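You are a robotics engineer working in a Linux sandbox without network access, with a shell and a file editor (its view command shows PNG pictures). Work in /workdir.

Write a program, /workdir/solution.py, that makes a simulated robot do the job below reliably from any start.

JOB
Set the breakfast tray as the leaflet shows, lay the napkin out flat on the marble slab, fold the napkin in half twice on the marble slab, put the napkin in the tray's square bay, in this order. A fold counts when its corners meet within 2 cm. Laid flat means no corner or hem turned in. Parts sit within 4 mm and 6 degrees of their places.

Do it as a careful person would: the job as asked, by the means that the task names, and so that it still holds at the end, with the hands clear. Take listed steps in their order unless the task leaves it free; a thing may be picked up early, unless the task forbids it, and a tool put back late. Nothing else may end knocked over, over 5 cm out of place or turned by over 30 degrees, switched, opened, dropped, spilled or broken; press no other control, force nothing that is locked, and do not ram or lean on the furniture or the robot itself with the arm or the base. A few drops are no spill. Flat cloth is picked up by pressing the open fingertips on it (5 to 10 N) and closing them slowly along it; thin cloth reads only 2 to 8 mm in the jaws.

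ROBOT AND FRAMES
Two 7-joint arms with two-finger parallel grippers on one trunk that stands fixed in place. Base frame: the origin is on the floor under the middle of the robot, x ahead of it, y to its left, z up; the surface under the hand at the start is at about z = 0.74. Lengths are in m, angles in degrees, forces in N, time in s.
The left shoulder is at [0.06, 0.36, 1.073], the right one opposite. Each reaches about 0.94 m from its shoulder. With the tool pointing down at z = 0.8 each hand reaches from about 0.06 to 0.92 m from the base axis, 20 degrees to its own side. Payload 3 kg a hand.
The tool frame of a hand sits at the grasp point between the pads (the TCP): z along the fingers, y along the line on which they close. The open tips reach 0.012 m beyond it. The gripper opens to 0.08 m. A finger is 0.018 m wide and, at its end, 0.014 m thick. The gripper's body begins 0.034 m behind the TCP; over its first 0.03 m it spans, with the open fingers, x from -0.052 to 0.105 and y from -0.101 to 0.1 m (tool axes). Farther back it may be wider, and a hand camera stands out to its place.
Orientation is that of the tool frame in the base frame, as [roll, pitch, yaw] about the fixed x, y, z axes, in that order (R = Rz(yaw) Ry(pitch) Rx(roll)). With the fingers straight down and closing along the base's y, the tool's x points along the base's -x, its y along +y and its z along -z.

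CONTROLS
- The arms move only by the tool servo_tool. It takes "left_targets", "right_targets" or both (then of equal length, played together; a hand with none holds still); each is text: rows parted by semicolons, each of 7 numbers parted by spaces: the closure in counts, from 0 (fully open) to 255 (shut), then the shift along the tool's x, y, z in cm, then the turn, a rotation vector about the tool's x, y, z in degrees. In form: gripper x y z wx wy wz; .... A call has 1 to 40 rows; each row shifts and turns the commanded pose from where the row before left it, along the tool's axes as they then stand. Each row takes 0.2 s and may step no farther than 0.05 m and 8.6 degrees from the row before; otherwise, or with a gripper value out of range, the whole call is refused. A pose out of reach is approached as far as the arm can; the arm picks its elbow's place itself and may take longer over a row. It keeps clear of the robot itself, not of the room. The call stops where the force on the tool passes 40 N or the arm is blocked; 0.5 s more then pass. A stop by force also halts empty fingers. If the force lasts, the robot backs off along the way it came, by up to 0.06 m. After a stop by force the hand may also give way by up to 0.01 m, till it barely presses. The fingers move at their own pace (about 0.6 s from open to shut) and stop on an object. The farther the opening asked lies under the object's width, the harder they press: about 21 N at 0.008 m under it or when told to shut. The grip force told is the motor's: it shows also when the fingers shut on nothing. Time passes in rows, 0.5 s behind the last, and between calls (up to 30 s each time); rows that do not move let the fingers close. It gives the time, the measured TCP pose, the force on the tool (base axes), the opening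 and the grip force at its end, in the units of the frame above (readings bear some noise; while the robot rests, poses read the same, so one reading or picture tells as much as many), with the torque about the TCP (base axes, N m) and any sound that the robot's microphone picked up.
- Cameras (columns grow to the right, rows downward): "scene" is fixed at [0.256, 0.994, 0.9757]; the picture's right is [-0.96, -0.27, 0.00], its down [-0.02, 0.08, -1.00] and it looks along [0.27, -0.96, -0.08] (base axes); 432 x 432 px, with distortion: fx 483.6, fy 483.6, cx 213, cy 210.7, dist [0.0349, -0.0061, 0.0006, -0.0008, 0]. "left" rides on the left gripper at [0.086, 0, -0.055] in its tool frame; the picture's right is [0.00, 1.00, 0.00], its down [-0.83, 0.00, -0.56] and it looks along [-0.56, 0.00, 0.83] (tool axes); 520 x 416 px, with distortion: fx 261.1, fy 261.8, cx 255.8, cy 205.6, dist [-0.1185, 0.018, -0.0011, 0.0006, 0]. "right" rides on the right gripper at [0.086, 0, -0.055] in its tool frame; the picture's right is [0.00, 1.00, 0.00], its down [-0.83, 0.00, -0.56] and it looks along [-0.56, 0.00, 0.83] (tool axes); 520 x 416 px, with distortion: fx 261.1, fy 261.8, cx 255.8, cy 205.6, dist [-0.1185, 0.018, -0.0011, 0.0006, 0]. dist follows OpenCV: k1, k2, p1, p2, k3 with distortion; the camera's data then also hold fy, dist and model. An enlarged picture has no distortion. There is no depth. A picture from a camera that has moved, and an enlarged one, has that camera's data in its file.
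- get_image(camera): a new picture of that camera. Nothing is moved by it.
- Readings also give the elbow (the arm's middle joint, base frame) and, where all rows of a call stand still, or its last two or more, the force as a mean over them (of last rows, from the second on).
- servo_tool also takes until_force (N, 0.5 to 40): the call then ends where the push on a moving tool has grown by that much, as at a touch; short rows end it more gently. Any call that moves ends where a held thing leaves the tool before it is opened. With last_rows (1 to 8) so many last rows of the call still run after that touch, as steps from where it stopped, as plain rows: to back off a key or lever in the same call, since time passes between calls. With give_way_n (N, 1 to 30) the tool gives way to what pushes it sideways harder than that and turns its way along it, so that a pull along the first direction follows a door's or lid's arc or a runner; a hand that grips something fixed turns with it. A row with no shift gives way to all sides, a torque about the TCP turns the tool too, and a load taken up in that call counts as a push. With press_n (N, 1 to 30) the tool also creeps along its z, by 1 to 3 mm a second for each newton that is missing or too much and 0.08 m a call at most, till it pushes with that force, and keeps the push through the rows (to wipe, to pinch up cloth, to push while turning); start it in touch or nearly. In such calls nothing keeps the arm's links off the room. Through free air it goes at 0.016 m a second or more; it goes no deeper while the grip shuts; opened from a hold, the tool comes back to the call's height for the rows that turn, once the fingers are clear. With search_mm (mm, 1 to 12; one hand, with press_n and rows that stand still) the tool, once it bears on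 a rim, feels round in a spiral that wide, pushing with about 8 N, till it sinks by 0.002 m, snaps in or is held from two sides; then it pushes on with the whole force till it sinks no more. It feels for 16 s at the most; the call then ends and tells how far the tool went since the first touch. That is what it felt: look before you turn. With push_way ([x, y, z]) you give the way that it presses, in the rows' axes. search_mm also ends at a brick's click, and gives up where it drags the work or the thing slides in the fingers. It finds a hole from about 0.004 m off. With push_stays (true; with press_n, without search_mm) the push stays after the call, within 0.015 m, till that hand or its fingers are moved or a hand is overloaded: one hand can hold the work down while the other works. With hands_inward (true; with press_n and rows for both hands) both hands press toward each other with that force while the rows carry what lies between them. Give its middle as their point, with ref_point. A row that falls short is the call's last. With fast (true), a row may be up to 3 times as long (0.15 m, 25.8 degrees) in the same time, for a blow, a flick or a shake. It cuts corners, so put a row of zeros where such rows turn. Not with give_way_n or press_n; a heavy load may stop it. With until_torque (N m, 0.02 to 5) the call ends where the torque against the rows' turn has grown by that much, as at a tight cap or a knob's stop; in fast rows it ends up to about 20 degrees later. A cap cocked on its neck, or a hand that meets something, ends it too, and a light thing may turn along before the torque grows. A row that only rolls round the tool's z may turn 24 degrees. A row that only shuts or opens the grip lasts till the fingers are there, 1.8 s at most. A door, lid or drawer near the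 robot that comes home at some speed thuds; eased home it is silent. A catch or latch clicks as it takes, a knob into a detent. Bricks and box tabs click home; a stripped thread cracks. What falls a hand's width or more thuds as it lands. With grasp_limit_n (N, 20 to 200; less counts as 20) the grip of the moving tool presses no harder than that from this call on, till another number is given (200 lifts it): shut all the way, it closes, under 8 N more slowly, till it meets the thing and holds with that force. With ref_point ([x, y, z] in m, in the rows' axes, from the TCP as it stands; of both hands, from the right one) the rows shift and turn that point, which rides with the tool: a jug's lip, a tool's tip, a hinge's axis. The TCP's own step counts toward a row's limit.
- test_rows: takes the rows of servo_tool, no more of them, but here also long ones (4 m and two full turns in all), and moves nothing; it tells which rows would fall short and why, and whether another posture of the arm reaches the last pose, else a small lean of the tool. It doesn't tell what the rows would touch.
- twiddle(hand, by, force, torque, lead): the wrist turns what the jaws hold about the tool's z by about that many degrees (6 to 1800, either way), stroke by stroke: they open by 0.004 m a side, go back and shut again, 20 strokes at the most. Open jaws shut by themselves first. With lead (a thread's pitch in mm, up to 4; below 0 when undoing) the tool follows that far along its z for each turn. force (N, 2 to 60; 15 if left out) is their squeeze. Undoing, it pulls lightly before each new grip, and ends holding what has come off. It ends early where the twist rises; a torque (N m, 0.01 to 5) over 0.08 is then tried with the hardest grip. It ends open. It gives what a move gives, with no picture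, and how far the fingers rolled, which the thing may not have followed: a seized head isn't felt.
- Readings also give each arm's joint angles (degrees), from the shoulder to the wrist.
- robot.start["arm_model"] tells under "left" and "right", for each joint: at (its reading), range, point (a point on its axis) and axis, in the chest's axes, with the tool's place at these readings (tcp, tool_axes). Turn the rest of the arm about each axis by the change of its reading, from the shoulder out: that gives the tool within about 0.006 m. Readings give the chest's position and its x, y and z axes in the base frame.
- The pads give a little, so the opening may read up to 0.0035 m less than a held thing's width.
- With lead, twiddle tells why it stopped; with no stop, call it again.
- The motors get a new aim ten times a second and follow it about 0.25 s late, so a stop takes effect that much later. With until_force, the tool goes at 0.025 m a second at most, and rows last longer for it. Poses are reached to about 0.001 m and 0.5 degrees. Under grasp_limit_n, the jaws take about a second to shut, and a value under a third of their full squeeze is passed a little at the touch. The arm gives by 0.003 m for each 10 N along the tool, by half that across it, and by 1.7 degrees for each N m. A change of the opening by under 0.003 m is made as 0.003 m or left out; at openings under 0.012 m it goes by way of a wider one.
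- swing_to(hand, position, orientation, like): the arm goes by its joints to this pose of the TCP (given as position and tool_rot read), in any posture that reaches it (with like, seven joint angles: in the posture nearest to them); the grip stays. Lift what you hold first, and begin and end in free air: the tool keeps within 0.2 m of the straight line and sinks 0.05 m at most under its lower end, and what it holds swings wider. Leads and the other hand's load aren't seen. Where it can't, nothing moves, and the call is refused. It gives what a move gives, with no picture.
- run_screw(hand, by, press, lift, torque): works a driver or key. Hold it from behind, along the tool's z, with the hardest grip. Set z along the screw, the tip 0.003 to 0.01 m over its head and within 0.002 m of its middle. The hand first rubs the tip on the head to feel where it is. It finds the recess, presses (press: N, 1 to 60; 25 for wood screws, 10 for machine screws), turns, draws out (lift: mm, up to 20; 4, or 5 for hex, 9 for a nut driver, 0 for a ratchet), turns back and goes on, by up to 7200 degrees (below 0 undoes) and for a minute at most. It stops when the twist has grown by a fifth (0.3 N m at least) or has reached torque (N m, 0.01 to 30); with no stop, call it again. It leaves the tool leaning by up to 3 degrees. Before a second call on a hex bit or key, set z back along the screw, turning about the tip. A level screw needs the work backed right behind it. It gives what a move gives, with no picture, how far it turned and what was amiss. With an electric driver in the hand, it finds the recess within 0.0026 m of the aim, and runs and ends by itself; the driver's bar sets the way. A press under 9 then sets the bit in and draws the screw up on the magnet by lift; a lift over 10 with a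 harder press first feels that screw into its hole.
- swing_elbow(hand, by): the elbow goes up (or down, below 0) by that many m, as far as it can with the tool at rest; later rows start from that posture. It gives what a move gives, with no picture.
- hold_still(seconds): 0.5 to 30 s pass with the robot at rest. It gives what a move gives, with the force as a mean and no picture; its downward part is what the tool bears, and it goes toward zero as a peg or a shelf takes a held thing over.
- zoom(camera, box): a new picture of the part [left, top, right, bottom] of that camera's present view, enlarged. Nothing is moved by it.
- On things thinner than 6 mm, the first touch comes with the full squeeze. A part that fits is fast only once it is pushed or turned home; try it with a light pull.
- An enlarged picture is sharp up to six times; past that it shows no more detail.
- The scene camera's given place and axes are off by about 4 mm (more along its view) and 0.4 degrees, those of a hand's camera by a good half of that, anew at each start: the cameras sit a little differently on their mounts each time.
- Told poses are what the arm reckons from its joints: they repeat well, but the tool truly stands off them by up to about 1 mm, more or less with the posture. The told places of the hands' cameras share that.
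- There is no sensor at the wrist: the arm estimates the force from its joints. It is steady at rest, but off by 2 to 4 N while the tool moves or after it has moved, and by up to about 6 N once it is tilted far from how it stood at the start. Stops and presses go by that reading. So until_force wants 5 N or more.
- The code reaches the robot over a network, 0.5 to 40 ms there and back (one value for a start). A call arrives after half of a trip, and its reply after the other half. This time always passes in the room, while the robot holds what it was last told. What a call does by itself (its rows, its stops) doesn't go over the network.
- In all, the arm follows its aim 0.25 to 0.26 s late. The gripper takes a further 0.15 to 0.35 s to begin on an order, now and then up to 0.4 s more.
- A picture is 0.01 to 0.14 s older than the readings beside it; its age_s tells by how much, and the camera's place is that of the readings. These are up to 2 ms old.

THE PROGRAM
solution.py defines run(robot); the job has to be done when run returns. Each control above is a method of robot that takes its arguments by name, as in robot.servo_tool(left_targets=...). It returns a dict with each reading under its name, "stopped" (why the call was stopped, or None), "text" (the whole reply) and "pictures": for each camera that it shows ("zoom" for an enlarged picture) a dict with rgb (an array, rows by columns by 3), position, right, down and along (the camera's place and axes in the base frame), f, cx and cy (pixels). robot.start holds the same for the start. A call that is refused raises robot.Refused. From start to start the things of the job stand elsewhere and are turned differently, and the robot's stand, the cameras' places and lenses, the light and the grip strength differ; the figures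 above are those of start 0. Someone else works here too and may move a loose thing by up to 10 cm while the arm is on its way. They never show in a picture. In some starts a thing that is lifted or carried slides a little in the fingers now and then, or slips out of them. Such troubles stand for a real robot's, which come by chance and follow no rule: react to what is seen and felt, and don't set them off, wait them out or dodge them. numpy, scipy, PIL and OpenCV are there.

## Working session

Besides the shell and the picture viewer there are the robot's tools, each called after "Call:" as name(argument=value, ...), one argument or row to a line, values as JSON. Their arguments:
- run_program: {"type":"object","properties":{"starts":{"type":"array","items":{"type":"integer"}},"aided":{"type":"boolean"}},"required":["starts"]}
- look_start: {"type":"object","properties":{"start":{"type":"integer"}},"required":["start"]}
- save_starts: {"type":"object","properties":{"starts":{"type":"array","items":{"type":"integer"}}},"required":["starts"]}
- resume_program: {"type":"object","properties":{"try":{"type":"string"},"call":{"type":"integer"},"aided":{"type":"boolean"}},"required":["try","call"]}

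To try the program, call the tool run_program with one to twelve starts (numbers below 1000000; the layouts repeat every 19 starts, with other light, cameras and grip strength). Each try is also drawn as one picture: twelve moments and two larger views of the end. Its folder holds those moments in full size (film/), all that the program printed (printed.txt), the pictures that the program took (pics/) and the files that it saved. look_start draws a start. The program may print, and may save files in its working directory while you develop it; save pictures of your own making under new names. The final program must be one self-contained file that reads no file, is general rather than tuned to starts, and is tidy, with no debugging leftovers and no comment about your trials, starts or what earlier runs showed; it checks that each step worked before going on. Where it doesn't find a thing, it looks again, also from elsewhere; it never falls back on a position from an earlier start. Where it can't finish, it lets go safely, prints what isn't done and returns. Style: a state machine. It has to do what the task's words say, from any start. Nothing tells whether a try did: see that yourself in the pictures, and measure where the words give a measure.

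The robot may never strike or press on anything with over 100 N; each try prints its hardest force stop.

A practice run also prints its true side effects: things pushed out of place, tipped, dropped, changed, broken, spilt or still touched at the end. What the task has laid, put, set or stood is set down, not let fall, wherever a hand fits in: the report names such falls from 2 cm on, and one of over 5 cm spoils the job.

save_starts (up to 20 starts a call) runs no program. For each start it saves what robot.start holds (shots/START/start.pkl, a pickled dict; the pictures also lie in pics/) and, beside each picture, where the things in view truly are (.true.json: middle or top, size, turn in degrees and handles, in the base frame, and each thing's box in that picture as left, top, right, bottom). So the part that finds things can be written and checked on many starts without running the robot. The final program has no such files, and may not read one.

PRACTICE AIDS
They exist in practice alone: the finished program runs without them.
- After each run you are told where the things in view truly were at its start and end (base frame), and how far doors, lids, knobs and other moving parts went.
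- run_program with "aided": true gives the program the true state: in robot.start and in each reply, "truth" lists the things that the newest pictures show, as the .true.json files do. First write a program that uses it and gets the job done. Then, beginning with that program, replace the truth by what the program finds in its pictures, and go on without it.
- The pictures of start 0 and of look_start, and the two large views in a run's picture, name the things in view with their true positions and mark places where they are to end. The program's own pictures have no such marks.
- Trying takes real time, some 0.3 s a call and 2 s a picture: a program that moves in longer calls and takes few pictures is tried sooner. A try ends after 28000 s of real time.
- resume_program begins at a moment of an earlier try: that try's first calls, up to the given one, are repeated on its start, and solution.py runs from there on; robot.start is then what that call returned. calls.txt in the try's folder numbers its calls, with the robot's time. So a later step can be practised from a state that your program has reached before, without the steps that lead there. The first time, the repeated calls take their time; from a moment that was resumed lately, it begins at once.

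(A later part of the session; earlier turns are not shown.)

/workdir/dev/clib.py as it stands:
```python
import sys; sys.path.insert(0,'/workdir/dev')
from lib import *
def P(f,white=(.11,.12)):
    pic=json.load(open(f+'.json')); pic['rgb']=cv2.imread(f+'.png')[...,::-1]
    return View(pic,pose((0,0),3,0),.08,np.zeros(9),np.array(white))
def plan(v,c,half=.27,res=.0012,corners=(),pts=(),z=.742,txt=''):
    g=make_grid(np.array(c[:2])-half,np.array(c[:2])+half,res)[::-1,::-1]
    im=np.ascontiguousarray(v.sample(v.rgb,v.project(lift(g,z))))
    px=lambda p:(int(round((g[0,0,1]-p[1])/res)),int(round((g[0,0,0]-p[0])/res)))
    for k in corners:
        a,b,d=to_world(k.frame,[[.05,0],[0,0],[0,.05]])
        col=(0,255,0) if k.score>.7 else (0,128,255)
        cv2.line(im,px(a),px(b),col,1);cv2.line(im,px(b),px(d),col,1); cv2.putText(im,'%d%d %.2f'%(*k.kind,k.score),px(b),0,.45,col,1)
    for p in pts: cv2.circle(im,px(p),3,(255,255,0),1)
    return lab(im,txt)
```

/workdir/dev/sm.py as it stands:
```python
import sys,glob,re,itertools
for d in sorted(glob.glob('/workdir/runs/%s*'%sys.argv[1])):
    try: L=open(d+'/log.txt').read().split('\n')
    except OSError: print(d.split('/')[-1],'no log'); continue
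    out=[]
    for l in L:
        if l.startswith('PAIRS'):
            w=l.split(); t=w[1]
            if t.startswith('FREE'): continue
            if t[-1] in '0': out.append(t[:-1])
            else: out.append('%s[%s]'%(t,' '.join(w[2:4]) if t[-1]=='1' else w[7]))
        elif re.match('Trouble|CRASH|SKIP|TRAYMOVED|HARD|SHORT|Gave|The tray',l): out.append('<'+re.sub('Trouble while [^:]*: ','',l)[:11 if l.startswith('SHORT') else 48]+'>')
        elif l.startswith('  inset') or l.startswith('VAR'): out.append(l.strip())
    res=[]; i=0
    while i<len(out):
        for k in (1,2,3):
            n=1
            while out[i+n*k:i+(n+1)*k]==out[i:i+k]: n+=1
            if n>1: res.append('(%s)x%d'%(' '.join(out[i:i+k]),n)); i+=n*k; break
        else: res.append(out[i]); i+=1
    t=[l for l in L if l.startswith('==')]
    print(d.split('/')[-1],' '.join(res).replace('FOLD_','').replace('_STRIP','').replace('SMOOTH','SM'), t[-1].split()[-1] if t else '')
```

```bash
cd /workdir && cat dev/see.py; grep -v "SWING\|elbow\|intool" runs/052_start200/log.txt | cut -c1-230 | sed -n 1,120p
```

```text
import sys; sys.path.insert(0,'/workdir/dev')
from clib import *
import re
# usage: see.py cols scale run[:glob,glob] ...   (zoomed views are drawn as plans)
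cols=int(sys.argv[1]); sc=float(sys.argv[2]); ims=[]
for a in sys.argv[3:]:
    d,_,g=a.partition(':'); 
    for d in sorted(glob.glob('/workdir/runs/'+d+('*' if d.endswith('_') else ''))):
        fs=[f for gg in (g or '[sv][0-9][0-9]*_*').split(',') for f in glob.glob(f'{d}/{gg}')]
        for f in sorted(set(fs),key=lambda f:int(re.match(r'\d+',os.path.basename(f)[1:])[0])):
            n=os.path.basename(f)[:-4]
            if f.endswith('png'): im=cv2.imread(f)[...,::-1]
            else:
                v=V(d,n); cf=f'{d}/c{n[1:].split("_")[0]}.pkl'; cs=[Corner(*c) for c in pickle.load(open(cf,'rb'))] if os.path.exists(cf) else []
                im=v.rgb.copy()
                for k in cs:
                    p=np.round(v.project(lift(to_world(k.frame,[[.05,0],[0,0],[0,.05]]),CLOTH))).astype(np.int32)
                    cv2.polylines(im,[p],False,(0,255,0) if k.score>.7 else (0,128,255),1)
                im=up(im)
            im=cv2.resize(im,(int(520*sc),int(416*sc)),interpolation=cv2.INTER_AREA)
            ims.append(lab(im,d.split('start')[-1]+' '+n))
mont(ims,cols,'/workdir/view/a.png')
== LOOK_ROUND 0.0
slab [0.5932 0.0429 0.    ] 0.39493475984847515 [ 0.5843 -0.3011 -0.3005] 0.6528942440204851 [ 0.7828  0.0429 -0.7934] 0.5629740723240035
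== CALIBRATE 8.2
calib right 4 [-0.0009  0.0021 -0.0022 -0.0027 -0.0026 -0.0107 -0.0013 -0.0008 -0.0002] [0.166  0.1422]
calib left 4 [-0.0021  0.0008 -0.0016 -0.0043  0.0015 -0.0014 -0.0007 -0.0005  0.0001] [0.1161 0.0999]
== FIND_PARTS 50.8
  survey egg cup [0.5649 0.2871 0.74  ] 0.56
  survey pepper shaker [0.7633 0.3522 0.74  ] 0.54
  survey beaker [0.6839 0.2885 0.74  ] 0.52
  survey butter pot [0.411  0.3024 0.74  ] 0.5
  survey honey pot [0.8369 0.4031 0.74  ] 0.46
  survey salt shaker [0.6636 0.4134 0.74  ] 0.42
  survey egg rest [0.5775 0.421  0.74  ] 0.33
  survey egg [0.578  0.4211 0.745 ] 0.2
  survey beaker [0.6835 0.2884 0.74  ] 0.52
  survey egg cup [0.5646 0.2874 0.74  ] 0.5
  survey butter pot [0.4105 0.3028 0.74  ] 0.48
  survey honey pot [0.8365 0.4032 0.74  ] 0.47
  survey pepper shaker [0.7633 0.3525 0.74  ] 0.45
  survey salt shaker [0.6631 0.4135 0.74  ] 0.38
  survey egg rest [0.5777 0.4215 0.74  ] 0.31
  survey egg [ 0.725  -0.1934  0.74  ] 0.03
  survey beaker [0.6835 0.2884 0.74  ] 0.51
  survey egg cup [0.5646 0.2873 0.74  ] 0.48
  survey honey pot [0.8363 0.4032 0.74  ] 0.46
  survey butter pot [0.4104 0.3025 0.74  ] 0.45
  survey pepper shaker [0.7635 0.3525 0.74  ] 0.45
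  survey salt shaker [0.6631 0.4135 0.74  ] 0.38
  survey egg rest [0.5775 0.4216 0.74  ] 0.3
  survey egg [ 0.4127 -0.3564  0.747 ] 0.05
== READ_NAPKIN 98.5
  v00
  sheet (array([-0.01  , -0.0438,  2.9992]), array([0.2154, 0.2393]), np.float64(0.727))
== SPREAD 107.1
  pair 1.85
  v01 01 0.98 (0.472 0.086 274) 99 0.66 (0.607 -0.128 44)
  take right Corner(frame=array([ 0.6071, -0.1275, 44.3439]), kind=None, score=np.float64(0.6581052514441039))
  PINCH right [  0.6076  -0.0851   0.752  179.3439  -0.       0.    ] 0.7543 0.0018
    width 0.0018
  take left Corner(frame=array([  0.4718,   0.0858, 274.3205]), kind=(0, 1), score=np.float32(0.97607565))
  v02 01 0.95 (0.471 0.087 274)
  PINCH left [  0.5033   0.0593   0.752  -85.6795 -14.9574  -1.13  ] 0.7553 0.0018
    width 0.0018
  carry (array([  0.4949,   0.1482,   1.0974, -89.9002]), 0.0018) (array([ 0.4944, -0.029 ,  1.0999, 90.0001]), 0.0018) 
  half 0.11670107111762085 [ 0.6 -1.9 -1.1] [-0.7  2.2 -1.1]
NAP taut [[0.485, 0.197, 0.808], [0.518, -0.09, 0.814], [0.477, -0.076, 1.05], [0.488, 0.22, 1.08]] 0.09 1.102
  back -0.28
  carry (array([ 0.6635,  0.1687,  0.7745, -0.2   ]), 0.0018) (array([ 0.6638, -0.0481,  0.7745,  0.3001]), 0.0018) 
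  carry (array([0.7026, 0.1698, 0.7588, 0.0998]), 0.0018) (array([ 0.705 , -0.0495,  0.758 ,  0.2997]), 0.0022) 
NAP SPREAD0 [[0.446, 0.186, 0.744], [0.442, -0.131, 0.741], [0.682, -0.107, 0.741], [0.706, 0.173, 0.746]] 0.86 0.768
PAIRS SPREAD0 241/241 260/260 281/281 317/317 376/376 403/403 z [4. 1. 1. 6.]
== READ_NAPKIN 160.4
  v05
  sheet (array([-0.0028, -0.019 , -0.5079]), array([0.3018, 0.3265]), np.float64(0.916))
== OFFER 170.6
  slide None [ 0.4941  0.0561  0.7535  0.      0.     -0.2   ]
NAP OFFER0 [[0.353, 0.217, 0.738], [0.352, -0.103, 0.729], [0.591, -0.075, 0.741], [0.615, 0.202, 0.746]] 0.85 0.767
PAIRS OFFER0 241/241 263/262 278/278 320/320 377/377 403/403 z [ -2. -11.   1.   6.]
== READ_NAPKIN 183.5
  v07
  sheet (array([-0.0867,  0.0117, -1.0119]), array([0.2786, 0.3241]), np.float64(0.923))
  follow [-1.8     3.     -0.6526] 0.87
  end [-0.242   0.1758] [-0.2456 -0.1397]
== HANG_OUT 187.4
  joints [41.7, 26.5, -4.2, 140.2, -115.1, 14.8, 61.6] [15.6, 21.9, 9.3, 150.5, -119.8, 24.0, 51.8] None
NAP shut [[0.359, 0.216, 0.761], [0.366, -0.103, 0.75], [0.579, -0.079, 0.741], [0.604, 0.205, 0.746]] 0.84 0.767
  v09
  v10
  carry (array([  0.4228,   0.1997,   0.9392, -89.9331]), 0.0018) (array([ 0.4264, -0.0854,  0.94  , 90.    ]), 0.0022) 
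  taut 0.14193116978876846 0.14870807812624035 0.3155214604428677 [-0.6 -1.5  0.1] [-0.9  4.2 -1.3]
NAP taut [[0.422, 0.223, 0.943], [0.427, -0.108, 0.932], [0.521, -0.078, 0.741], [0.547, 0.205, 0.746]] 0.46 0.944
  carry (array([  0.7427,   0.2078,   1.1003, -89.3219]), 0.0018) (array([ 0.7454, -0.0875,  1.0984, 90.4914]), 0.0022) 
NAP over [[0.742, 0.225, 1.103], [0.747, -0.104, 1.09], [0.768, -0.083, 0.797], [0.745, 0.209, 0.781]] 0.07 1.103
  carry (array([  0.4135,   0.204 ,   0.7681, -89.3179]), 0.0018) (array([ 0.4154, -0.0909,  0.7668, 90.6   ]), 0.0022) 
NAP HANG_OUT0 [[0.387, 0.219, 0.741], [0.392, -0.104, 0.743], [0.696, -0.102, 0.762], [0.709, 0.21, 0.741]] 0.97 0.762
PAIRS HANG_OUT0 305/304 313/312 322/322 323/323 446/446 446/446 z [ 1.  3. 22.  1.]
== READ_NAPKIN 220.2
  v14
  sheet (array([-0.0486,  0.0136, -0.3106]), array([0.3208, 0.3281]), np.float64(0.958))
  flat 00 0.96 [  0.3859   0.2176 -90.3106] 11 0.75 [ 0.3973 -0.1048 -0.0216] 10 0.97 [   0.7042    0.2115 -178.8654] 11 0.96 [ 0.7014 -0.1085 89.9784]
== SPREAD 231.6
  pair 2.25
  v15 10 0.97 (0.704 0.211 181) 11 0.96 (0.702 -0.108 90)
  take right Corner(frame=array([ 0.7017, -0.1081, 90.3854]), kind=(1, 1), score=np.float32(0.9562077))
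  v16 11 0.93 (0.701 -0.106 91)
  PINCH right [ 0.6706 -0.0769  0.752  46.108  -0.      0.    ] 0.7538 0.0018
    width 0.0018
  take left Corner(frame=array([  0.7042,   0.2114, 180.7708]), kind=(1, 0), score=np.float32(0.9731255))
  v17 10 0.96 (0.717 0.200 179)
  PINCH left [  0.6871   0.1703   0.752  -45.819   -0.       0.    ] 0.7534 0.0018
    width 0.0018
  carry (array([  0.4928,   0.1589,   1.0997, -89.9   ]), 0.0018) (array([ 0.4948, -0.0407,  1.1003, 89.9003]), 0.0018) 
  half 0.12335365823517355 [ 0.2 -2.5 -0.8] [-0.4  1.8  0. ]
NAP taut [[0.493, 0.252, 0.823], [0.505, -0.066, 0.807], [0.525, -0.044, 1.084], [0.508, 0.189, 1.065]] 0.12 1.106
  back -0.28
  carry (array([ 0.6637,  0.1768,  0.775 , -0.2   ]), 0.0022) (array([ 0.6625, -0.0567,  0.7727,  0.1995]), 0.0018) 
  carry (array([ 0.7033,  0.1771,  0.7569, -0.3   ]), 0.0022) (array([ 0.7051, -0.0577,  0.7578,  0.2   ]), 0.0018) 
NAP SPREAD0 [[0.431, 0.214, 0.741], [0.452, -0.109, 0.741], [0.749, -0.082, 0.741], [0.743, 0.224, 0.741]] 0.94 0.758
PAIRS SPREAD0 298/298 306/306 312/312 324/324 434/434 442/442 z [1. 1. 1. 1.]
== READ_NAPKIN 279.9
  v20
  sheet (array([0.0068, 0.0222, 3.6486]), array([0.3239, 0.3256]), np.float64(0.933))
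  flat 00 0.98 [  0.4299   0.212  -86.3514] 01 0.96 [ 0.4507 -0.1076  4.2267] 00 0.47 [   0.7383    0.2298 -179.3863] 10 0.67 [ 0.7544 -0.0887 94.6603]
== OFFER 291.2
  slide None [ 0.4934  0.0538  0.7536 -1.6    -0.0056 -0.1999]
NAP OFFER0 [[0.349, 0.213, 0.728], [0.368, -0.112, 0.727], [0.671, -0.096, 0.748], [0.663, 0.212, 0.741]] 0.95 0.751
PAIRS OFFER0 304/303 308/308 314/314 326/326 438/438 447/446 z [-12. -13.   8.   1.]
== READ_NAPKIN 304.4
  v22
  sheet (array([-0.0723,  0.0146,  1.0629]), array([0.3029, 0.3278]), np.float64(0.952))
  follow [-1.32   -4.2     1.9376] 0.85
  end [-0.2488  0.1709] [-0.2379 -0.1493]
== OFFER 308.3
  slide None [ 0.4957  0.0536  0.7534 -1.     -0.007  -0.3999]
NAP OFFER0 [[0.35, 0.214, 0.733], [0.366, -0.112, 0.727], [0.669, -0.1, 0.748], [0.663, 0.211, 0.741]] 0.96 0.751
PAIRS OFFER0 304/303 311/311 313/313 326/326 439/439 448/448 z [ -7. -13.   8.   1.]
== READ_NAPKIN 319.2
  v24
  sheet (array([-0.0721,  0.0138,  0.9272]), array([0.3026, 0.3268]), np.float64(0.957))
  follow [-1.2    -3.      0.9042] 0.86
```

```bash
cd /workdir && python3 dev/see.py 6 0.55 "052_start200:*survey*" "052_start198:*survey*"; ls runs/052_start200 | head -80 | tr '\n' ' '
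```

```text
c00.pkl c01.pkl c02.pkl c05.pkl c07.pkl c09.pkl c10.pkl c14.pkl c15.pkl c16.pkl c17.pkl c20.pkl c22.pkl c24.pkl c26.pkl c27.pkl c31.pkl c32.pkl c33.pkl c34.pkl c37.pkl c39.pkl c41.pkl c42.pkl c46.pkl c47.pkl c48.pkl c49.pkl c51.pkl c52.pkl c55.pkl c56.pkl c57.pkl c60.pkl c61.pkl c62.pkl c63.pkl c66.pkl c68.pkl c70.pkl c72.pkl c73.pkl c77.pkl c79.pkl c81.pkl c83.pkl c85.pkl c86.pkl calls.txt film film.png log.txt pics printed.txt s03_taut.png s04_SPREAD0.png s06_OFFER0.png s08_shut.png s11_taut.png s12_over.png s13_HANG_OUT0.png s18_taut.png s19_SPREAD0.png s21_OFFER0.png s23_OFFER0.png s25_shut.png s28_taut.png s29_over.png s30_HANG_OUT0.png s35_taut.png s36_SPREAD0.png s38_OFFER0.png s40_shut.png s43_taut.png s44_over.png s45_HANG_OUT0.png s50_SPREAD0.png s53_taut.png s54_SPREAD0.png s58_taut.png 
```

View /workdir/view/a.png

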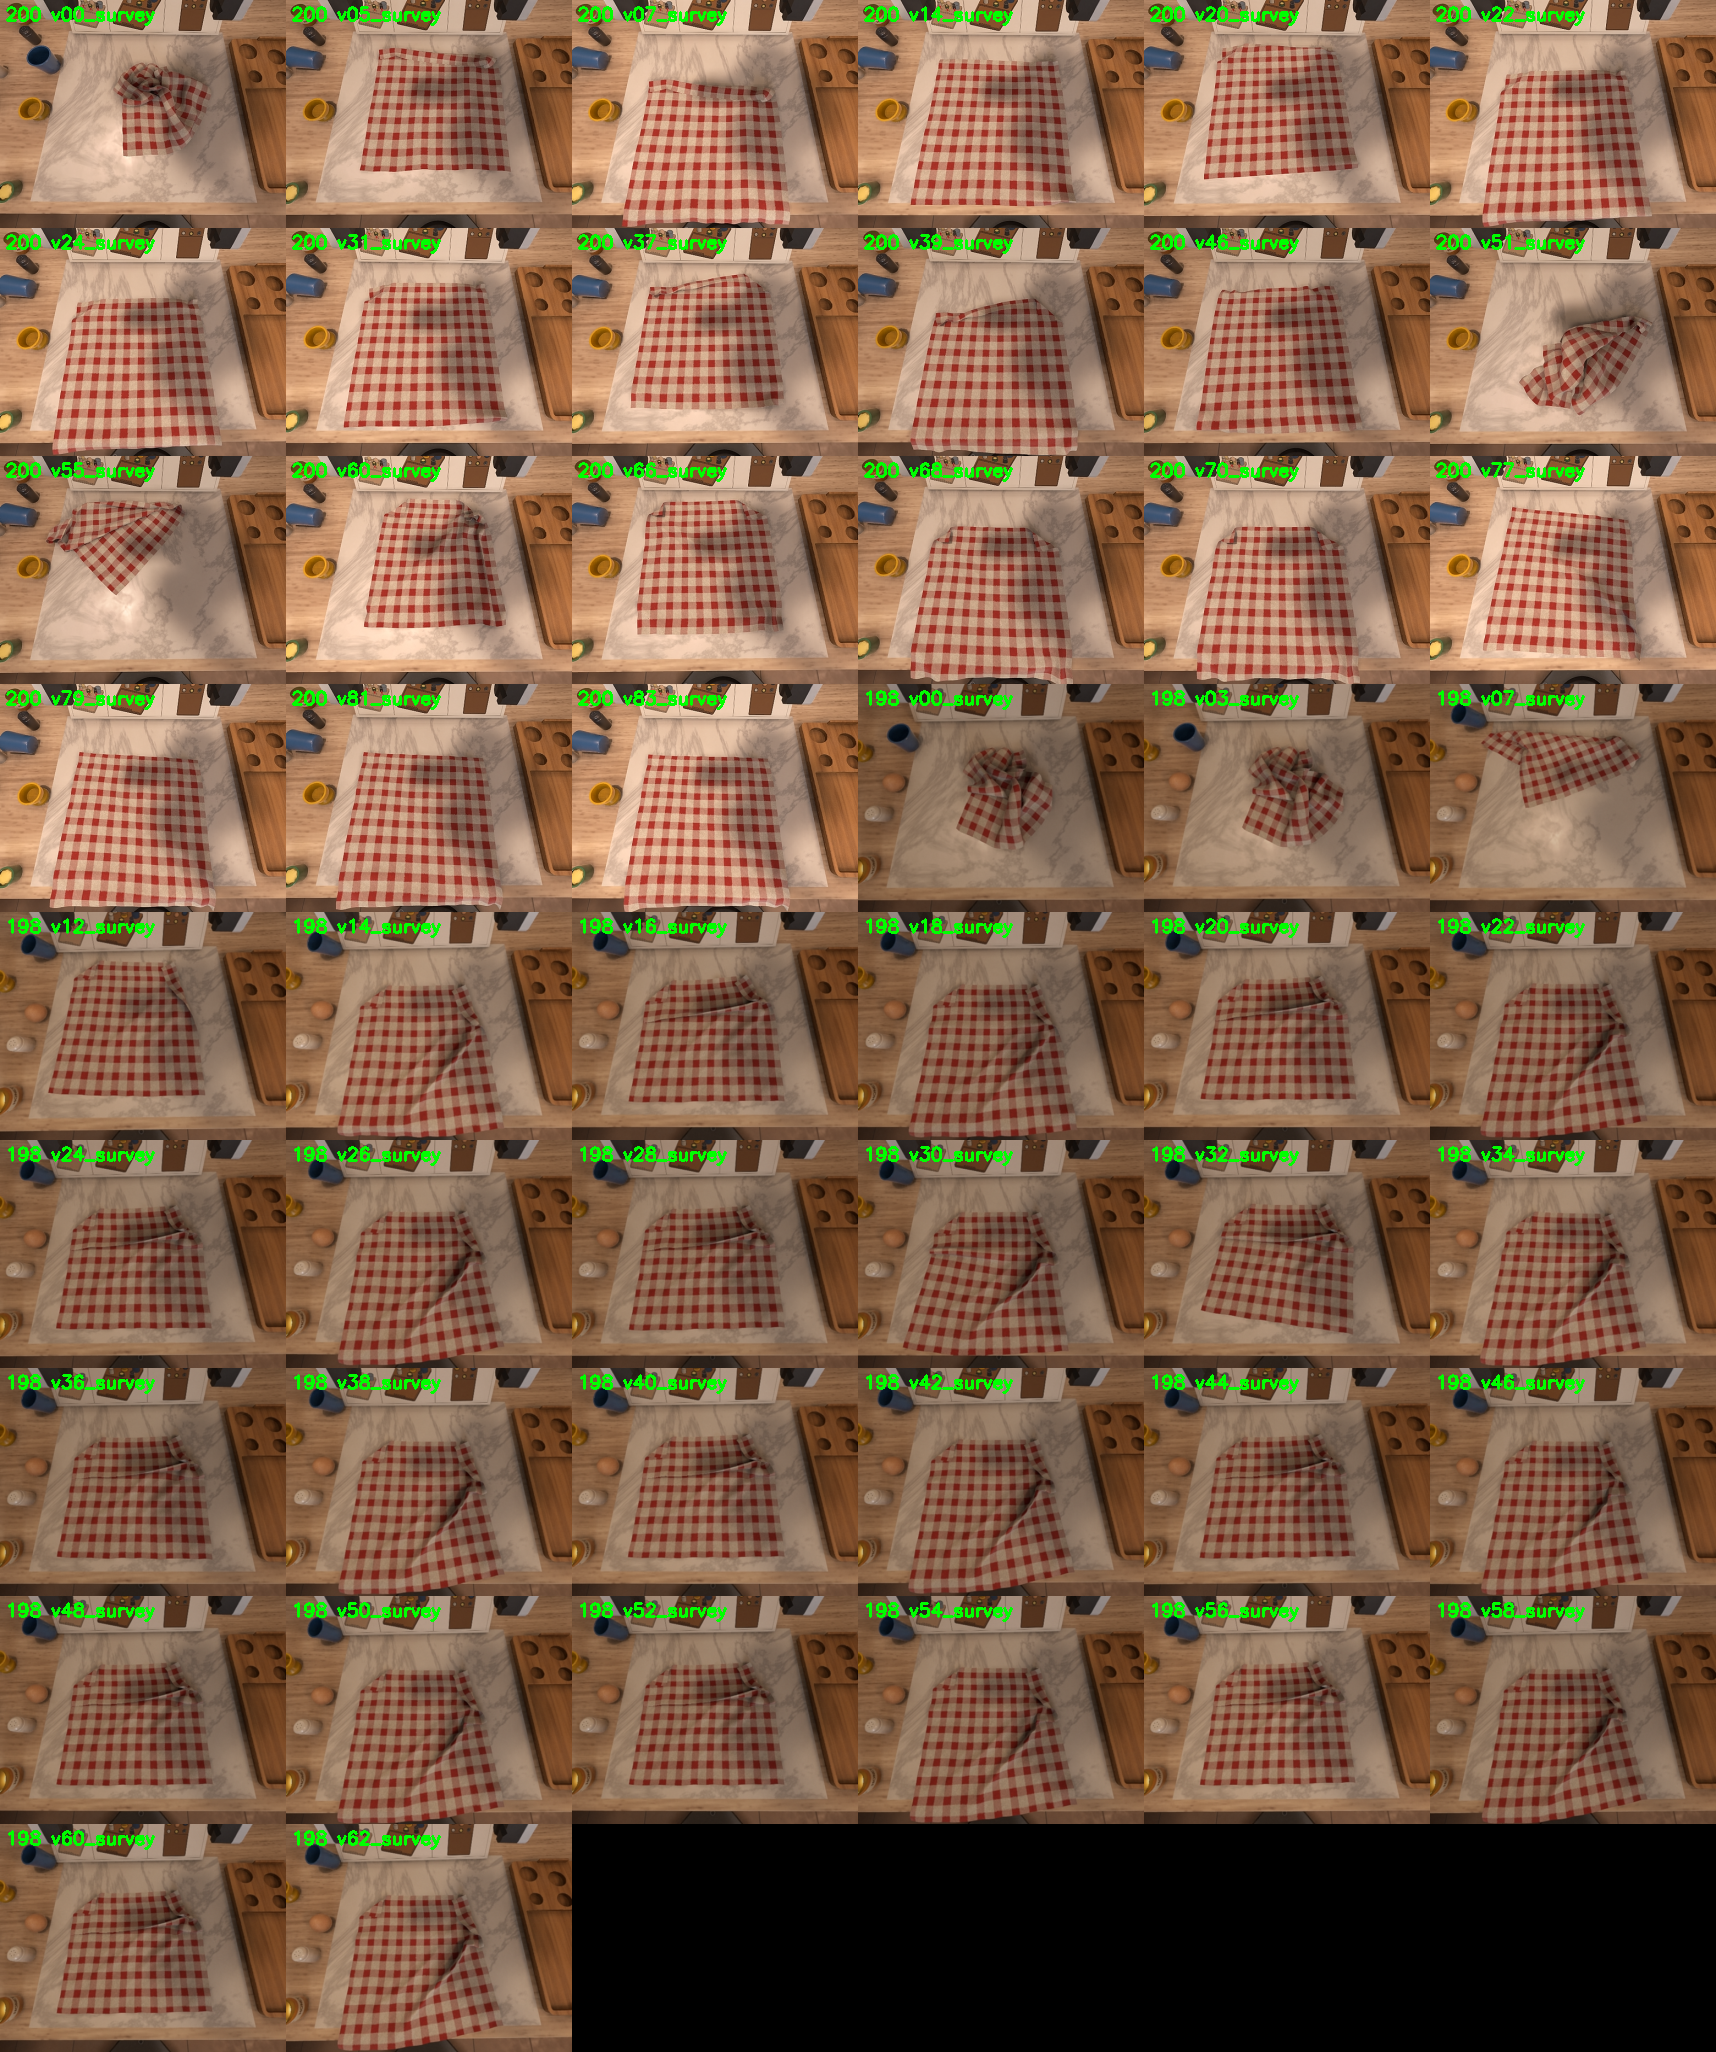

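```bash
cd /workdir && python3 dev/see.py 8 0.42 "052_start191:*survey*" "052_start193:*survey*" "052_start195:*survey*" "052_start205:*survey*"; grep -h -B3 "cannot get at" runs/052_start19[0123]/log.txt | cut -c1-200 | head -60
```

```text
  PINCH right [ 0.4162 -0.139   0.752  37.9888 -0.      0.    ] 0.7548 0.0019
    width 0.0019
  take left Corner(frame=array([  0.3027,   0.0311, 257.0233]), kind=(0, 1), score=np.float32(0.93594813))
Trouble while laying the napkin flat: the left hand cannot get at the napkin.
--
  PINCH right [  0.4076  -0.1525   0.752  173.489   -0.       0.    ] 0.7547 0.0024
    width 0.0022
  take left Corner(frame=array([   0.4263,    0.0269, -140.7994]), kind=None, score=np.float64(0.4296881705049349))
Trouble while laying the napkin flat: the left hand cannot get at the napkin.
--
  PINCH left [  0.3237  -0.0734   0.752  -78.1611  -0.       0.    ] 0.7536 0.0022
    width 0.0022
  take right Corner(frame=array([  0.4751,  -0.1554, 108.8983]), kind=None, score=np.float64(0.5676213388532256))
Trouble while laying the napkin flat: the right hand cannot get at the napkin.
--
  PINCH left [   0.4375   -0.0601    0.752  -127.8854   -0.        0.    ] 0.7536 0.0019
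    width 0.0019
  take right Corner(frame=array([ 0.5408, -0.2373, 70.7758]), kind=(1, 1), score=np.float32(0.98175174))
Trouble while laying the napkin flat: the right hand cannot get at the napkin.
--
  PINCH right [  0.5791  -0.1546   0.752  110.0251  -0.       0.    ] 0.7551 0.0018
    width 0.0018
  take left Corner(frame=array([   0.6899,    0.0797, -120.115 ]), kind=None, score=np.float64(0.5181134878478814))
Trouble while laying the napkin flat: the left hand cannot get at the napkin.
--
  PINCH right [ 0.6915 -0.1611  0.752   0.0593 -0.      0.    ] 0.755 0.0099
    width 0.0098
  take left Corner(frame=array([   0.7199,    0.0654, -173.7738]), kind=None, score=np.float64(0.4826605849267469))
Trouble while laying the napkin flat: the left hand cannot get at the napkin.
--
  PINCH right [  0.5223  -0.1854   0.752  204.0061  -0.       0.    ] 0.7541 0.002
    width 0.002
  take left Corner(frame=array([  0.3916,  -0.0325, 267.495 ]), kind=(0, 1), score=np.float32(0.9755765))
Trouble while laying the napkin flat: the left hand cannot get at the napkin.
--
  PINCH right [  0.4958  -0.1762   0.752  -14.5109  -0.       0.    ] 0.7544 0.0031
    width 0.0022
  take left Corner(frame=array([   0.5521,   -0.0136, -143.4508]), kind=None, score=np.float64(0.45161122651567887))
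Trouble while laying the napkin flat: the left hand cannot get at the napkin.
--
  PINCH right [  0.3965  -0.0756   0.752  100.7753  -0.       0.    ] 0.7547 0.0022
    width 0.002
  take left Corner(frame=array([   0.4905,    0.064 , -147.4457]), kind=None, score=np.float64(0.8042931929659215))
Trouble while laying the napkin flat: the left hand cannot get at the napkin.
--
  PINCH right [  0.5259  -0.0246   0.752  176.0648  -0.       0.    ] 0.7543 0.002
    width 0.002
  take left Corner(frame=array([  0.4766,   0.1508, 250.9685]), kind=(0, 1), score=np.float32(0.94750893))
Trouble while laying the napkin flat: the left hand cannot get at the napkin.
--
  PINCH left [   0.5952    0.1118    0.752  -184.3913   -0.        0.    ] 0.7555 0.0035
    width 0.0023
  take right Corner(frame=array([ 0.5543, -0.0745, 56.2476]), kind=None, score=np.float64(0.5563402621200727))
Trouble while laying the napkin flat: the right hand cannot get at the napkin.
--
  PINCH right [  0.717   -0.0538   0.752  -14.4696  -0.       0.    ] 0.7577 0.0082
    width 0.0031
  take left Corner(frame=array([   0.7406,    0.1553, -172.3271]), kind=None, score=np.float64(0.625595014820764))
Trouble while laying the napkin flat: the left hand cannot get at the napkin.
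```

View /workdir/view/a.png

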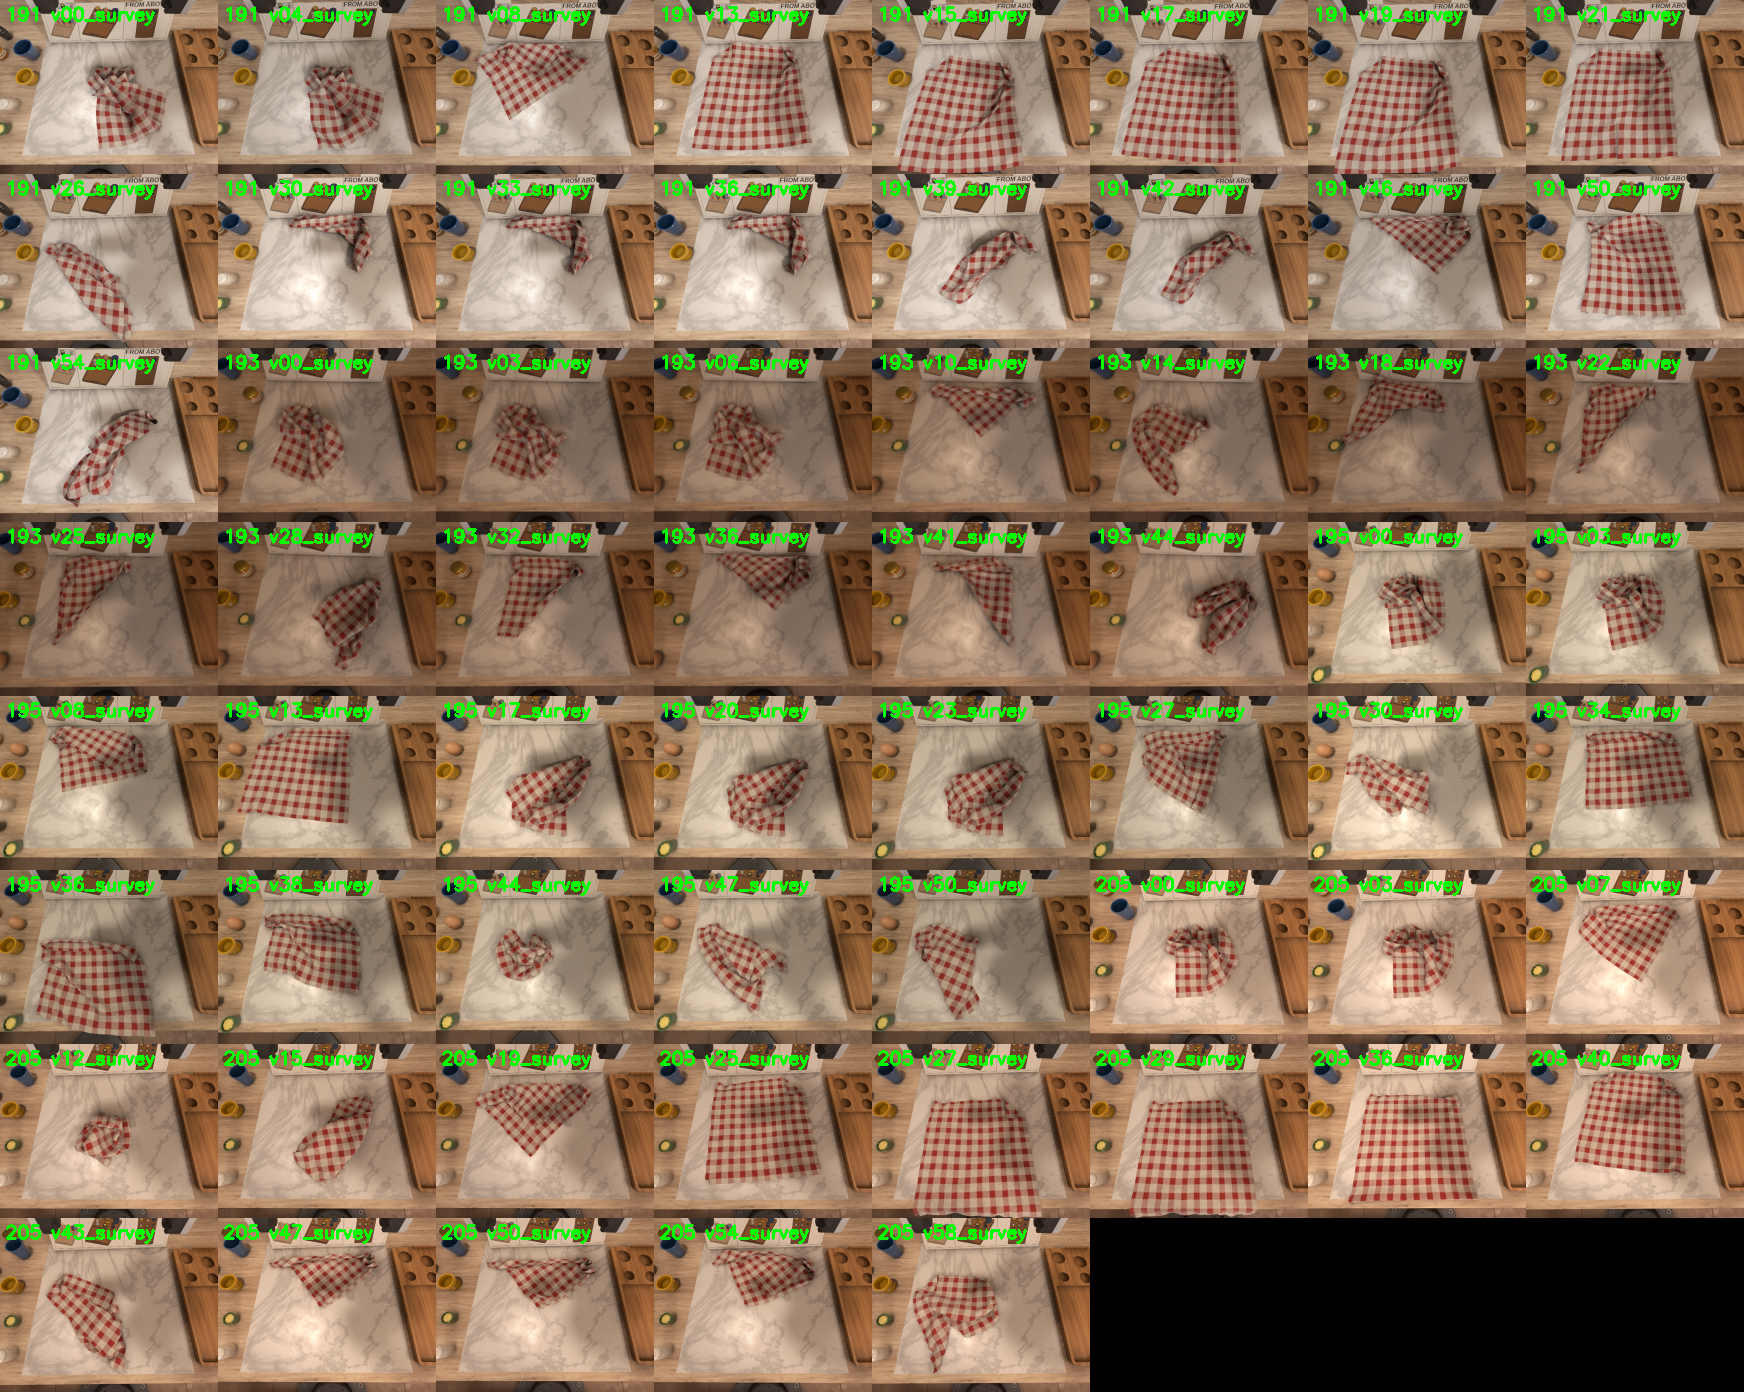

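```bash
cd /workdir && python3 dev/sm.py 049 | cut -c1-420; ls runs | sed 's/_.*//' | uniq -c | tail -22 | tr '\n' ' '; diff old/src_2000/70_napkin.py src/70_napkin.py | grep '^<' | cut -c1-190 | head -150
```

```text
049_start0 SPREAD SM OFFER (<the fingers did not get to the table's edge.> <SHORT right>)x3 <SHORT left > (<the napkin was not carried (fell short).> <SHORT right>)x14 <SHORT right> <Gave up letting go of the napkin. Not done: seat> 372.9
049_start1 <SHORT left > SPREAD SM (OFFER)x2 FOLD1[9/9 12/11] (OFFER1[5/4 12/11])x2 FOLD2[18/18] OFFER2[18/18] stow[22/7] stow[21/7] stow[24/19] STOW2[24/20] CENTRE2[33/33] <The tray is set, and the napkin lies folded in i> 408.1
049_start10 (<SHORT left > <the napkin was not carried (fell short).> <SHORT left >)x2 <SHORT left > SPREAD SM (OFFER)x14 FOLD1[5/3 8/8] (OFFER1[6/4 9/9])x3 FOLD2[16/16] (OFFER2[16/16])x2 (stow[23/11])x2 stow[25/25] STOW2[26/25] <Gave up: time> 715.8
049_start11 (SPREAD)x3 SM (OFFER)x30 <Gave up: time> 710.9
049_start15 <SHORT left > (SPREAD)x2 SM OFFER FOLD1[43/41 47/47] OFFER1[45/43 47/47] FOLD2[159/159] OFFER2[158/158] OFFER2[160/160] stow[112/112] stow[110/106] stow[87/87] STOW2[88/88] (<no hand can get at the napkin.>)x10 <Gave up laying the napkin flat. Not done: seat t> 642.2
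049_start18 (SPREAD)x3 SM (OFFER)x2 <the napkin's end was not caught.> (OFFER)x3 <the napkin's end was not caught.> <the napkin was not carried (stopped in row 14 (l> SPREAD <SHORT right> (SPREAD)x3 <Gave up: time> 680.0
049_start2 <SHORT left > <the left hand was stopped on its way (fell short> <SHORT left > (SPREAD)x2 SM (OFFER)x6 (<the napkin's end was not caught.>)x2 (<SHORT right> <the napkin was not carried (fell short).>)x14 (<SHORT right>)x2 <Gave up letting go of the napkin. Not done: seat> 485.1
049_start3 SPREAD SM (OFFER)x2 FOLD1[11/10 13/13] OFFER1[10/9 13/13] FOLD2[19/19] (OFFER2[18/18])x2 (stow[23/14])x2 <SHORT left > <the napkin was not carried (fell short).> SPREAD <HARD 470.6 {'press_n': 7} stopped in row 3 (left> (SPREAD)x3 SM OFFER FOLD1[4/4 8/5] OFFER1[4/4 9/5] <Gave up: time> 707.3
049_start4 SPREAD SM (OFFER)x2 SPREAD SM OFFER <HARD 340.7 {'press_n': 7} stopped in row 6 (left> SPREAD SM (OFFER)x2 FOLD1[17/16 22/20] OFFER1[17/16 24/21] FOLD2[20/17] OFFER2[20/18] (<SHORT left > <the fingers did not get to the table's edge.>)x4 <Gave up: time> 712.5
049_start5 (SPREAD)x5 SM (OFFER)x8 FOLD1[6/3 18/17] (OFFER1[4/1 18/18])x2 OFFER1[4/1 19/18] OFFER1[4/1 18/17] OFFER1[4/1 18/18] FOLD2[22/22] (OFFER2[22/22])x2 <Gave up: time> 718.8
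049_start6 SPREAD SM (OFFER)x7 <the napkin's end was not caught.> <SHORT left > (SPREAD)x2 SM OFFER <the napkin's end was not caught.> (SPREAD)x3 <Gave up: time> 708.4
049_start9 SPREAD SM OFFER <SHORT left > (<the napkin was not carried (fell short).> <SHORT right>)x17 <SHORT right> <Gave up letting go of the napkin. Not done: seat> 272.3
      1 031       1 032       1 033       1 034       1 035       1 036       1 037       1 038       1 039       1 040       1 041      12 042      12 043       1 044       1 045       7 046       1 047       1 048      12 049      10 050       4 051      12 052 < OVERHANG = 0.016
< WORK_LINE = 0.02
< SCOOP_LEAN = -25
< SHUT_Z = 0.007
< DIAGONAL, FIRST_HEM, SECOND_HEM = (0.01, 0.01, 45), (0.012, 0.007, 0), (0.007, 0.012, 90)
< ANY_WAY = (DIAGONAL, FIRST_HEM, SECOND_HEM)
< def pinch_pose(frame, way, yaw, pitch=0.0, lean=(0.0, 0.0)):
<     """The pose, near that yaw, that closes on a place of the cloth. The way gives the place and the inward line."""
<     inward = frame[2] + way[2]
<     return pose(to_world(frame, way[:2]), TOUCH, yaw + wrap(inward + 90 - yaw, 180), pitch, lean)
< def side_by_side(frame, z, half, lean=0.0, splay=(0.0, 0.0)):
<     """The poses of both hands on either side of a frame, closing along it; they lean ahead, and each one outward."""
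<     return {hand: pose(to_world(frame, (0, s * half)), TABLE + z, frame[2] - 90 * s, 0,
<                        lean * unit(frame[2]) + outward * unit(frame[2] + 90 * s))
<             for (hand, s), outward in zip(SIDE.items(), splay)}
<     """Spreads, folds and stows the napkin."""
<     FOLD_PATH = ((0.14, 0.135, SCOOP_LEAN), (0.085, 0.085, -12), (0.045, 0.048, 0), (0.019, 0.023, 0))
<     STOW_PATH = ((0.03, 0.2), (0.045, 0.16), (0.0, 0.125), (-0.04, 0.075), (-0.066, 0.038))
<         self.view = self.sheet = None
<         return np.all(np.abs(to_frame(self.room.slab, self.sheet.points)) < SLAB / 2 + 0.015)
< 
<     def faces(self, heading, slack=12):
<         return abs(wrap(self.heading - heading)) < slack
<         hidden = 0.03 * self.reaches_edge()
<         return self.sheet.fill > 0.86 and np.all((excess > -0.016 - np.array([hidden, 0])) & (excess < 0.026))
<         """Whether the napkin shows its whole square on the slab, with all four corners turned out."""
<         if not (self.has_size(0) and self.on_slab() and self.faces(self.room.slab[2], 15)):
<         return min(corner.score for corner in corners) > 0.75
<     def near_end(self):
<         """Where the napkin's near end lies at each side, in the slab's frame, also where it is beyond the table."""
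<         sheet, places = self.sheet, {}
<         hidden = FOLDED_SIZE[self.folds][0] - sheet.size[0] + 0.003 if self.reaches_edge() else 0.0
<         whole = sheet._replace(frame=np.append(to_world(sheet.frame, (-hidden / 2, 0)), sheet.frame[2]), size=sheet.size + (hidden, 0))
<         for hand in HANDS:
<             corner = sheet_corner(whole, False, hand)
<             places[hand] = to_frame(self.room.slab, corner.frame[:2])
<             if self.folds < 2:
<                 corner = checks_corner(self.view, corner, CLOTH + 0.002 * self.folds)
<                 print("  end", hand, places[hand], to_frame(self.room.slab, corner.frame[:2]), corner.kind, round(corner.score, 2))  #dev
<                 told = slice(0, 1 if self.folds and hand == "right" else 2)
<                 places[hand][told] = to_frame(self.room.slab, corner.frame[:2])[told]
<         return places
<         """Whether the near end sticks out over the table's edge as far as the fingers need."""
<         if not (self.reaches_edge() and self.faces(self.room.slab[2], 5)):
<             return False
<         ends = np.array(list(self.near_end().values()))
<         return np.all(np.abs(TABLE_EDGE - ends[:, 0] - OVERHANG) < 0.0055) and abs(ends[:, 1].mean() - WORK_LINE) < 0.02
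<     def stances(self, hand, frame, ways, yaw, lean=(0.0, 0.0)):
<         for way, turn, pitch in itertools.product(ways, (0, -180, 180), (0, -15, 15)):
<             p = pinch_pose(frame, way, yaw + turn, pitch, lean)
<     def hover(self, hand, frame, ways, yaw, lean=(0.0, 0.0)):
<         for way, pitch, p in self.stances(hand, frame, ways, yaw, lean):
<     def take_corner(self, hand, corner, ways, yaw, lean=(0.0, 0.0)):
<         way, pitch = self.hover(hand, corner.frame, ways, yaw, lean)
<         for _ in range(3):
<             view = self.arms.look(hand)
<             corner = fit_corner(view, corner, 0.024, 12)
<             note(view, [corner])  #dev
<             if corner.score < 0.55:
<                 break
<             if self.pinch(hand, pinch_pose(corner.frame, way, self.arms.aim[hand][3], pitch, lean)):
<                 return corner
<             inward = unit(corner.frame[2] + way[2])
<             lean = lean - inward * (inward @ lean)
<             self.rise(hand)
<         raise Trouble("a corner of the napkin was not caught")
< 
<     def smooth(self, hand, frame, way, yaw):
<         """Pins the cloth near a corner with one finger, and strokes the tip out flat with the other."""
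<         arms, inward = self.arms, unit(frame[2] + way[2])
<         stroke = 0.05 if way[2] == 45 else 0.042
<         for pitch in (0, -8, -16):
<             end = shifted(pinch_pose(frame, way, yaw, pitch, 1.4 * inward), *(0.017 * inward))
<             if self.room.clearance(shifted(end, dz=0.007), hand_points(0.013 + stroke)):
<                 break
<         else:
<             print("  NOROOM")  #dev
<             return
<         start = shifted(end, *((stroke / 2 + 0.002) * inward))
<         arms.set_opening(hand, 0.013)
<         if not self.cell.travel(hand, at_height(start, HOVER)):
<             raise Trouble(f"the {hand} hand cannot get over the napkin's corner")
<         self.touch(hand, start)
<         arms.move_fingers({hand: at_height(end, arms.aim[hand][2])}, 0.013 + stroke, 9, press_n=4)
<         print("  smooth", pitch, arms.aim[hand], arms.opening(hand), arms.force(hand))  #dev
<         arms.move(hand, at_height(arms.aim[hand], HOVER), step=0.02)
<     def slide(self, goal, floor=TABLE, at=(0.0, 0.0), yaw=0.0):
<         """Presses the open fingers on the napkin, at that place from its middle, and slides it to the goal frame."""
<         arms, hand, frame = self.arms, "right", self.sheet.frame
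<         turn, way = 1.04 * (goal[2] - frame[2]), goal[:2] - frame[:2]
<         beyond = to_world(goal, at) + way * 0.004 / max(norm(way), 0.08)
<         start, end = (pose(place, floor + TIP, yaw + s * turn / 2) for place, s in ((to_world(frame, at), -1), (beyond, 1)))
<         if not self.cell.travel(hand, at_height(start, HOVER)):
<         self.touch(hand, start)
<         stopped = arms.move(hand, at_height(end, arms.aim[hand][2]), step=0.008, turn=4, press_n=4, settle=1)
<         self.heading = goal[2]
<     # laying it flat
<     def take_rim(self, hand, grip, yaw):
<         """Takes the napkin by a place on its rim, and deeper in where the fingers come up empty."""
<         way, pitch = self.hover(hand, grip.frame, ANY_WAY, yaw)
<         for depth in (0.0, 0.008, 0.016):
<             if self.pinch(hand, pinch_pose(grip.frame, np.add(way, (depth, depth, 0)), self.arms.aim[hand][3], pitch)):
<                 return
<             self.rise(hand)
<         raise Trouble("the rim of the napkin was not caught")
<         if grip.kind:
<             self.take_corner(hand, grip, ANY_WAY, yaw)
<         else:
<             self.take_rim(hand, grip, yaw)
<         print("  twist", hand, self.arms.aim[hand][3] - yaw)  #dev
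<             if all(any(self.stances(hand, grip.frame, ANY_WAY, hanging_yaw(hand, pair))) for hand, grip in pair.items()):
<         path = [pose(self.room.on_slab(x, WORK_LINE + s * y), TABLE + z, -45 * s) for x, y, z in places]
<             if any(self.stances(hand, grip.frame, ANY_WAY, -90 * SIDE[hand])):
<         if half < 0.195:
<         line = WORK_LINE + max(half - 0.145, 0)
<         half = min(norm((arms.aim["left"] - arms.aim["right"])[:2]) / 2, 0.12)
<         arms.move_both(paths(self.abreast(-0.1, 0.36, 0.2)), step=0.006, until_force=5)
<         end = min(0.12, self.leaflet_foot() - 0.035)
<     def smooth_spread(self):
<         """Smooths the two corners by which the napkin was held, and any other that does not lie well."""
<         for hand in ("right", "left"):
<             self.cell.park(OTHER[hand])
<             for far in (True, False):
<                 corner = self.open_corner(far, hand)
<                 if far or corner.score < 0.88:
<                     sideways = 0 if abs(wrap(corner.frame[2] - self.heading, 180)) > 45 else 90
<                     self.smooth(hand, corner.frame, (0.011, 0.011, sideways), 0)
<     def offer(self):
<         """Slides the napkin till its near end sticks out over the table's edge."""
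<         slab, frame = self.room.slab, self.sheet.frame
<         reach = self.sheet.size[0] / 2 - 0.002
<         if self.reaches_edge() and self.faces(slab[2], 10):
<             left, right = self.near_end().values()
<             reach = to_frame(slab, frame[:2])[0] - (left[0] + right[0]) / 2
<             if self.folds == 0:
<                 self.sheet = self.sheet._replace(frame=np.append(frame[:2], slab[2] + bearing(left - right) - 90))
<         self.slide(np.append(self.room.on_slab(TABLE_EDGE - OVERHANG + reach, WORK_LINE), slab[2]))
< 
<     def scoop_pose(self, hand, tip, opening, splay):
<         """The pose, leaning toward the robot, that has the lower fingertip at this place of the slab's frame."""
<         p = side_by_side(self.room.slab, 0, 0, SCOOP_LEAN, splay)[hand]
<         _, across, along = axes(p).T
<         p[:3] = lift(self.room.on_slab(*tip[:2]), TABLE + tip[2]) + SIDE[hand] * opening / 2 * across - TIP * along
<         return p
< 
<     def astride(self, x, y, z, half, lean, splay=(0.0, 0.0)):
<         """The poses of both hands on either side of a place on the slab, closing toward the robot."""
<         return side_by_side(np.append(self.room.on_slab(x, y), self.room.slab[2]), z, half, lean, splay)
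< 
<     def scoop(self, splay):
```

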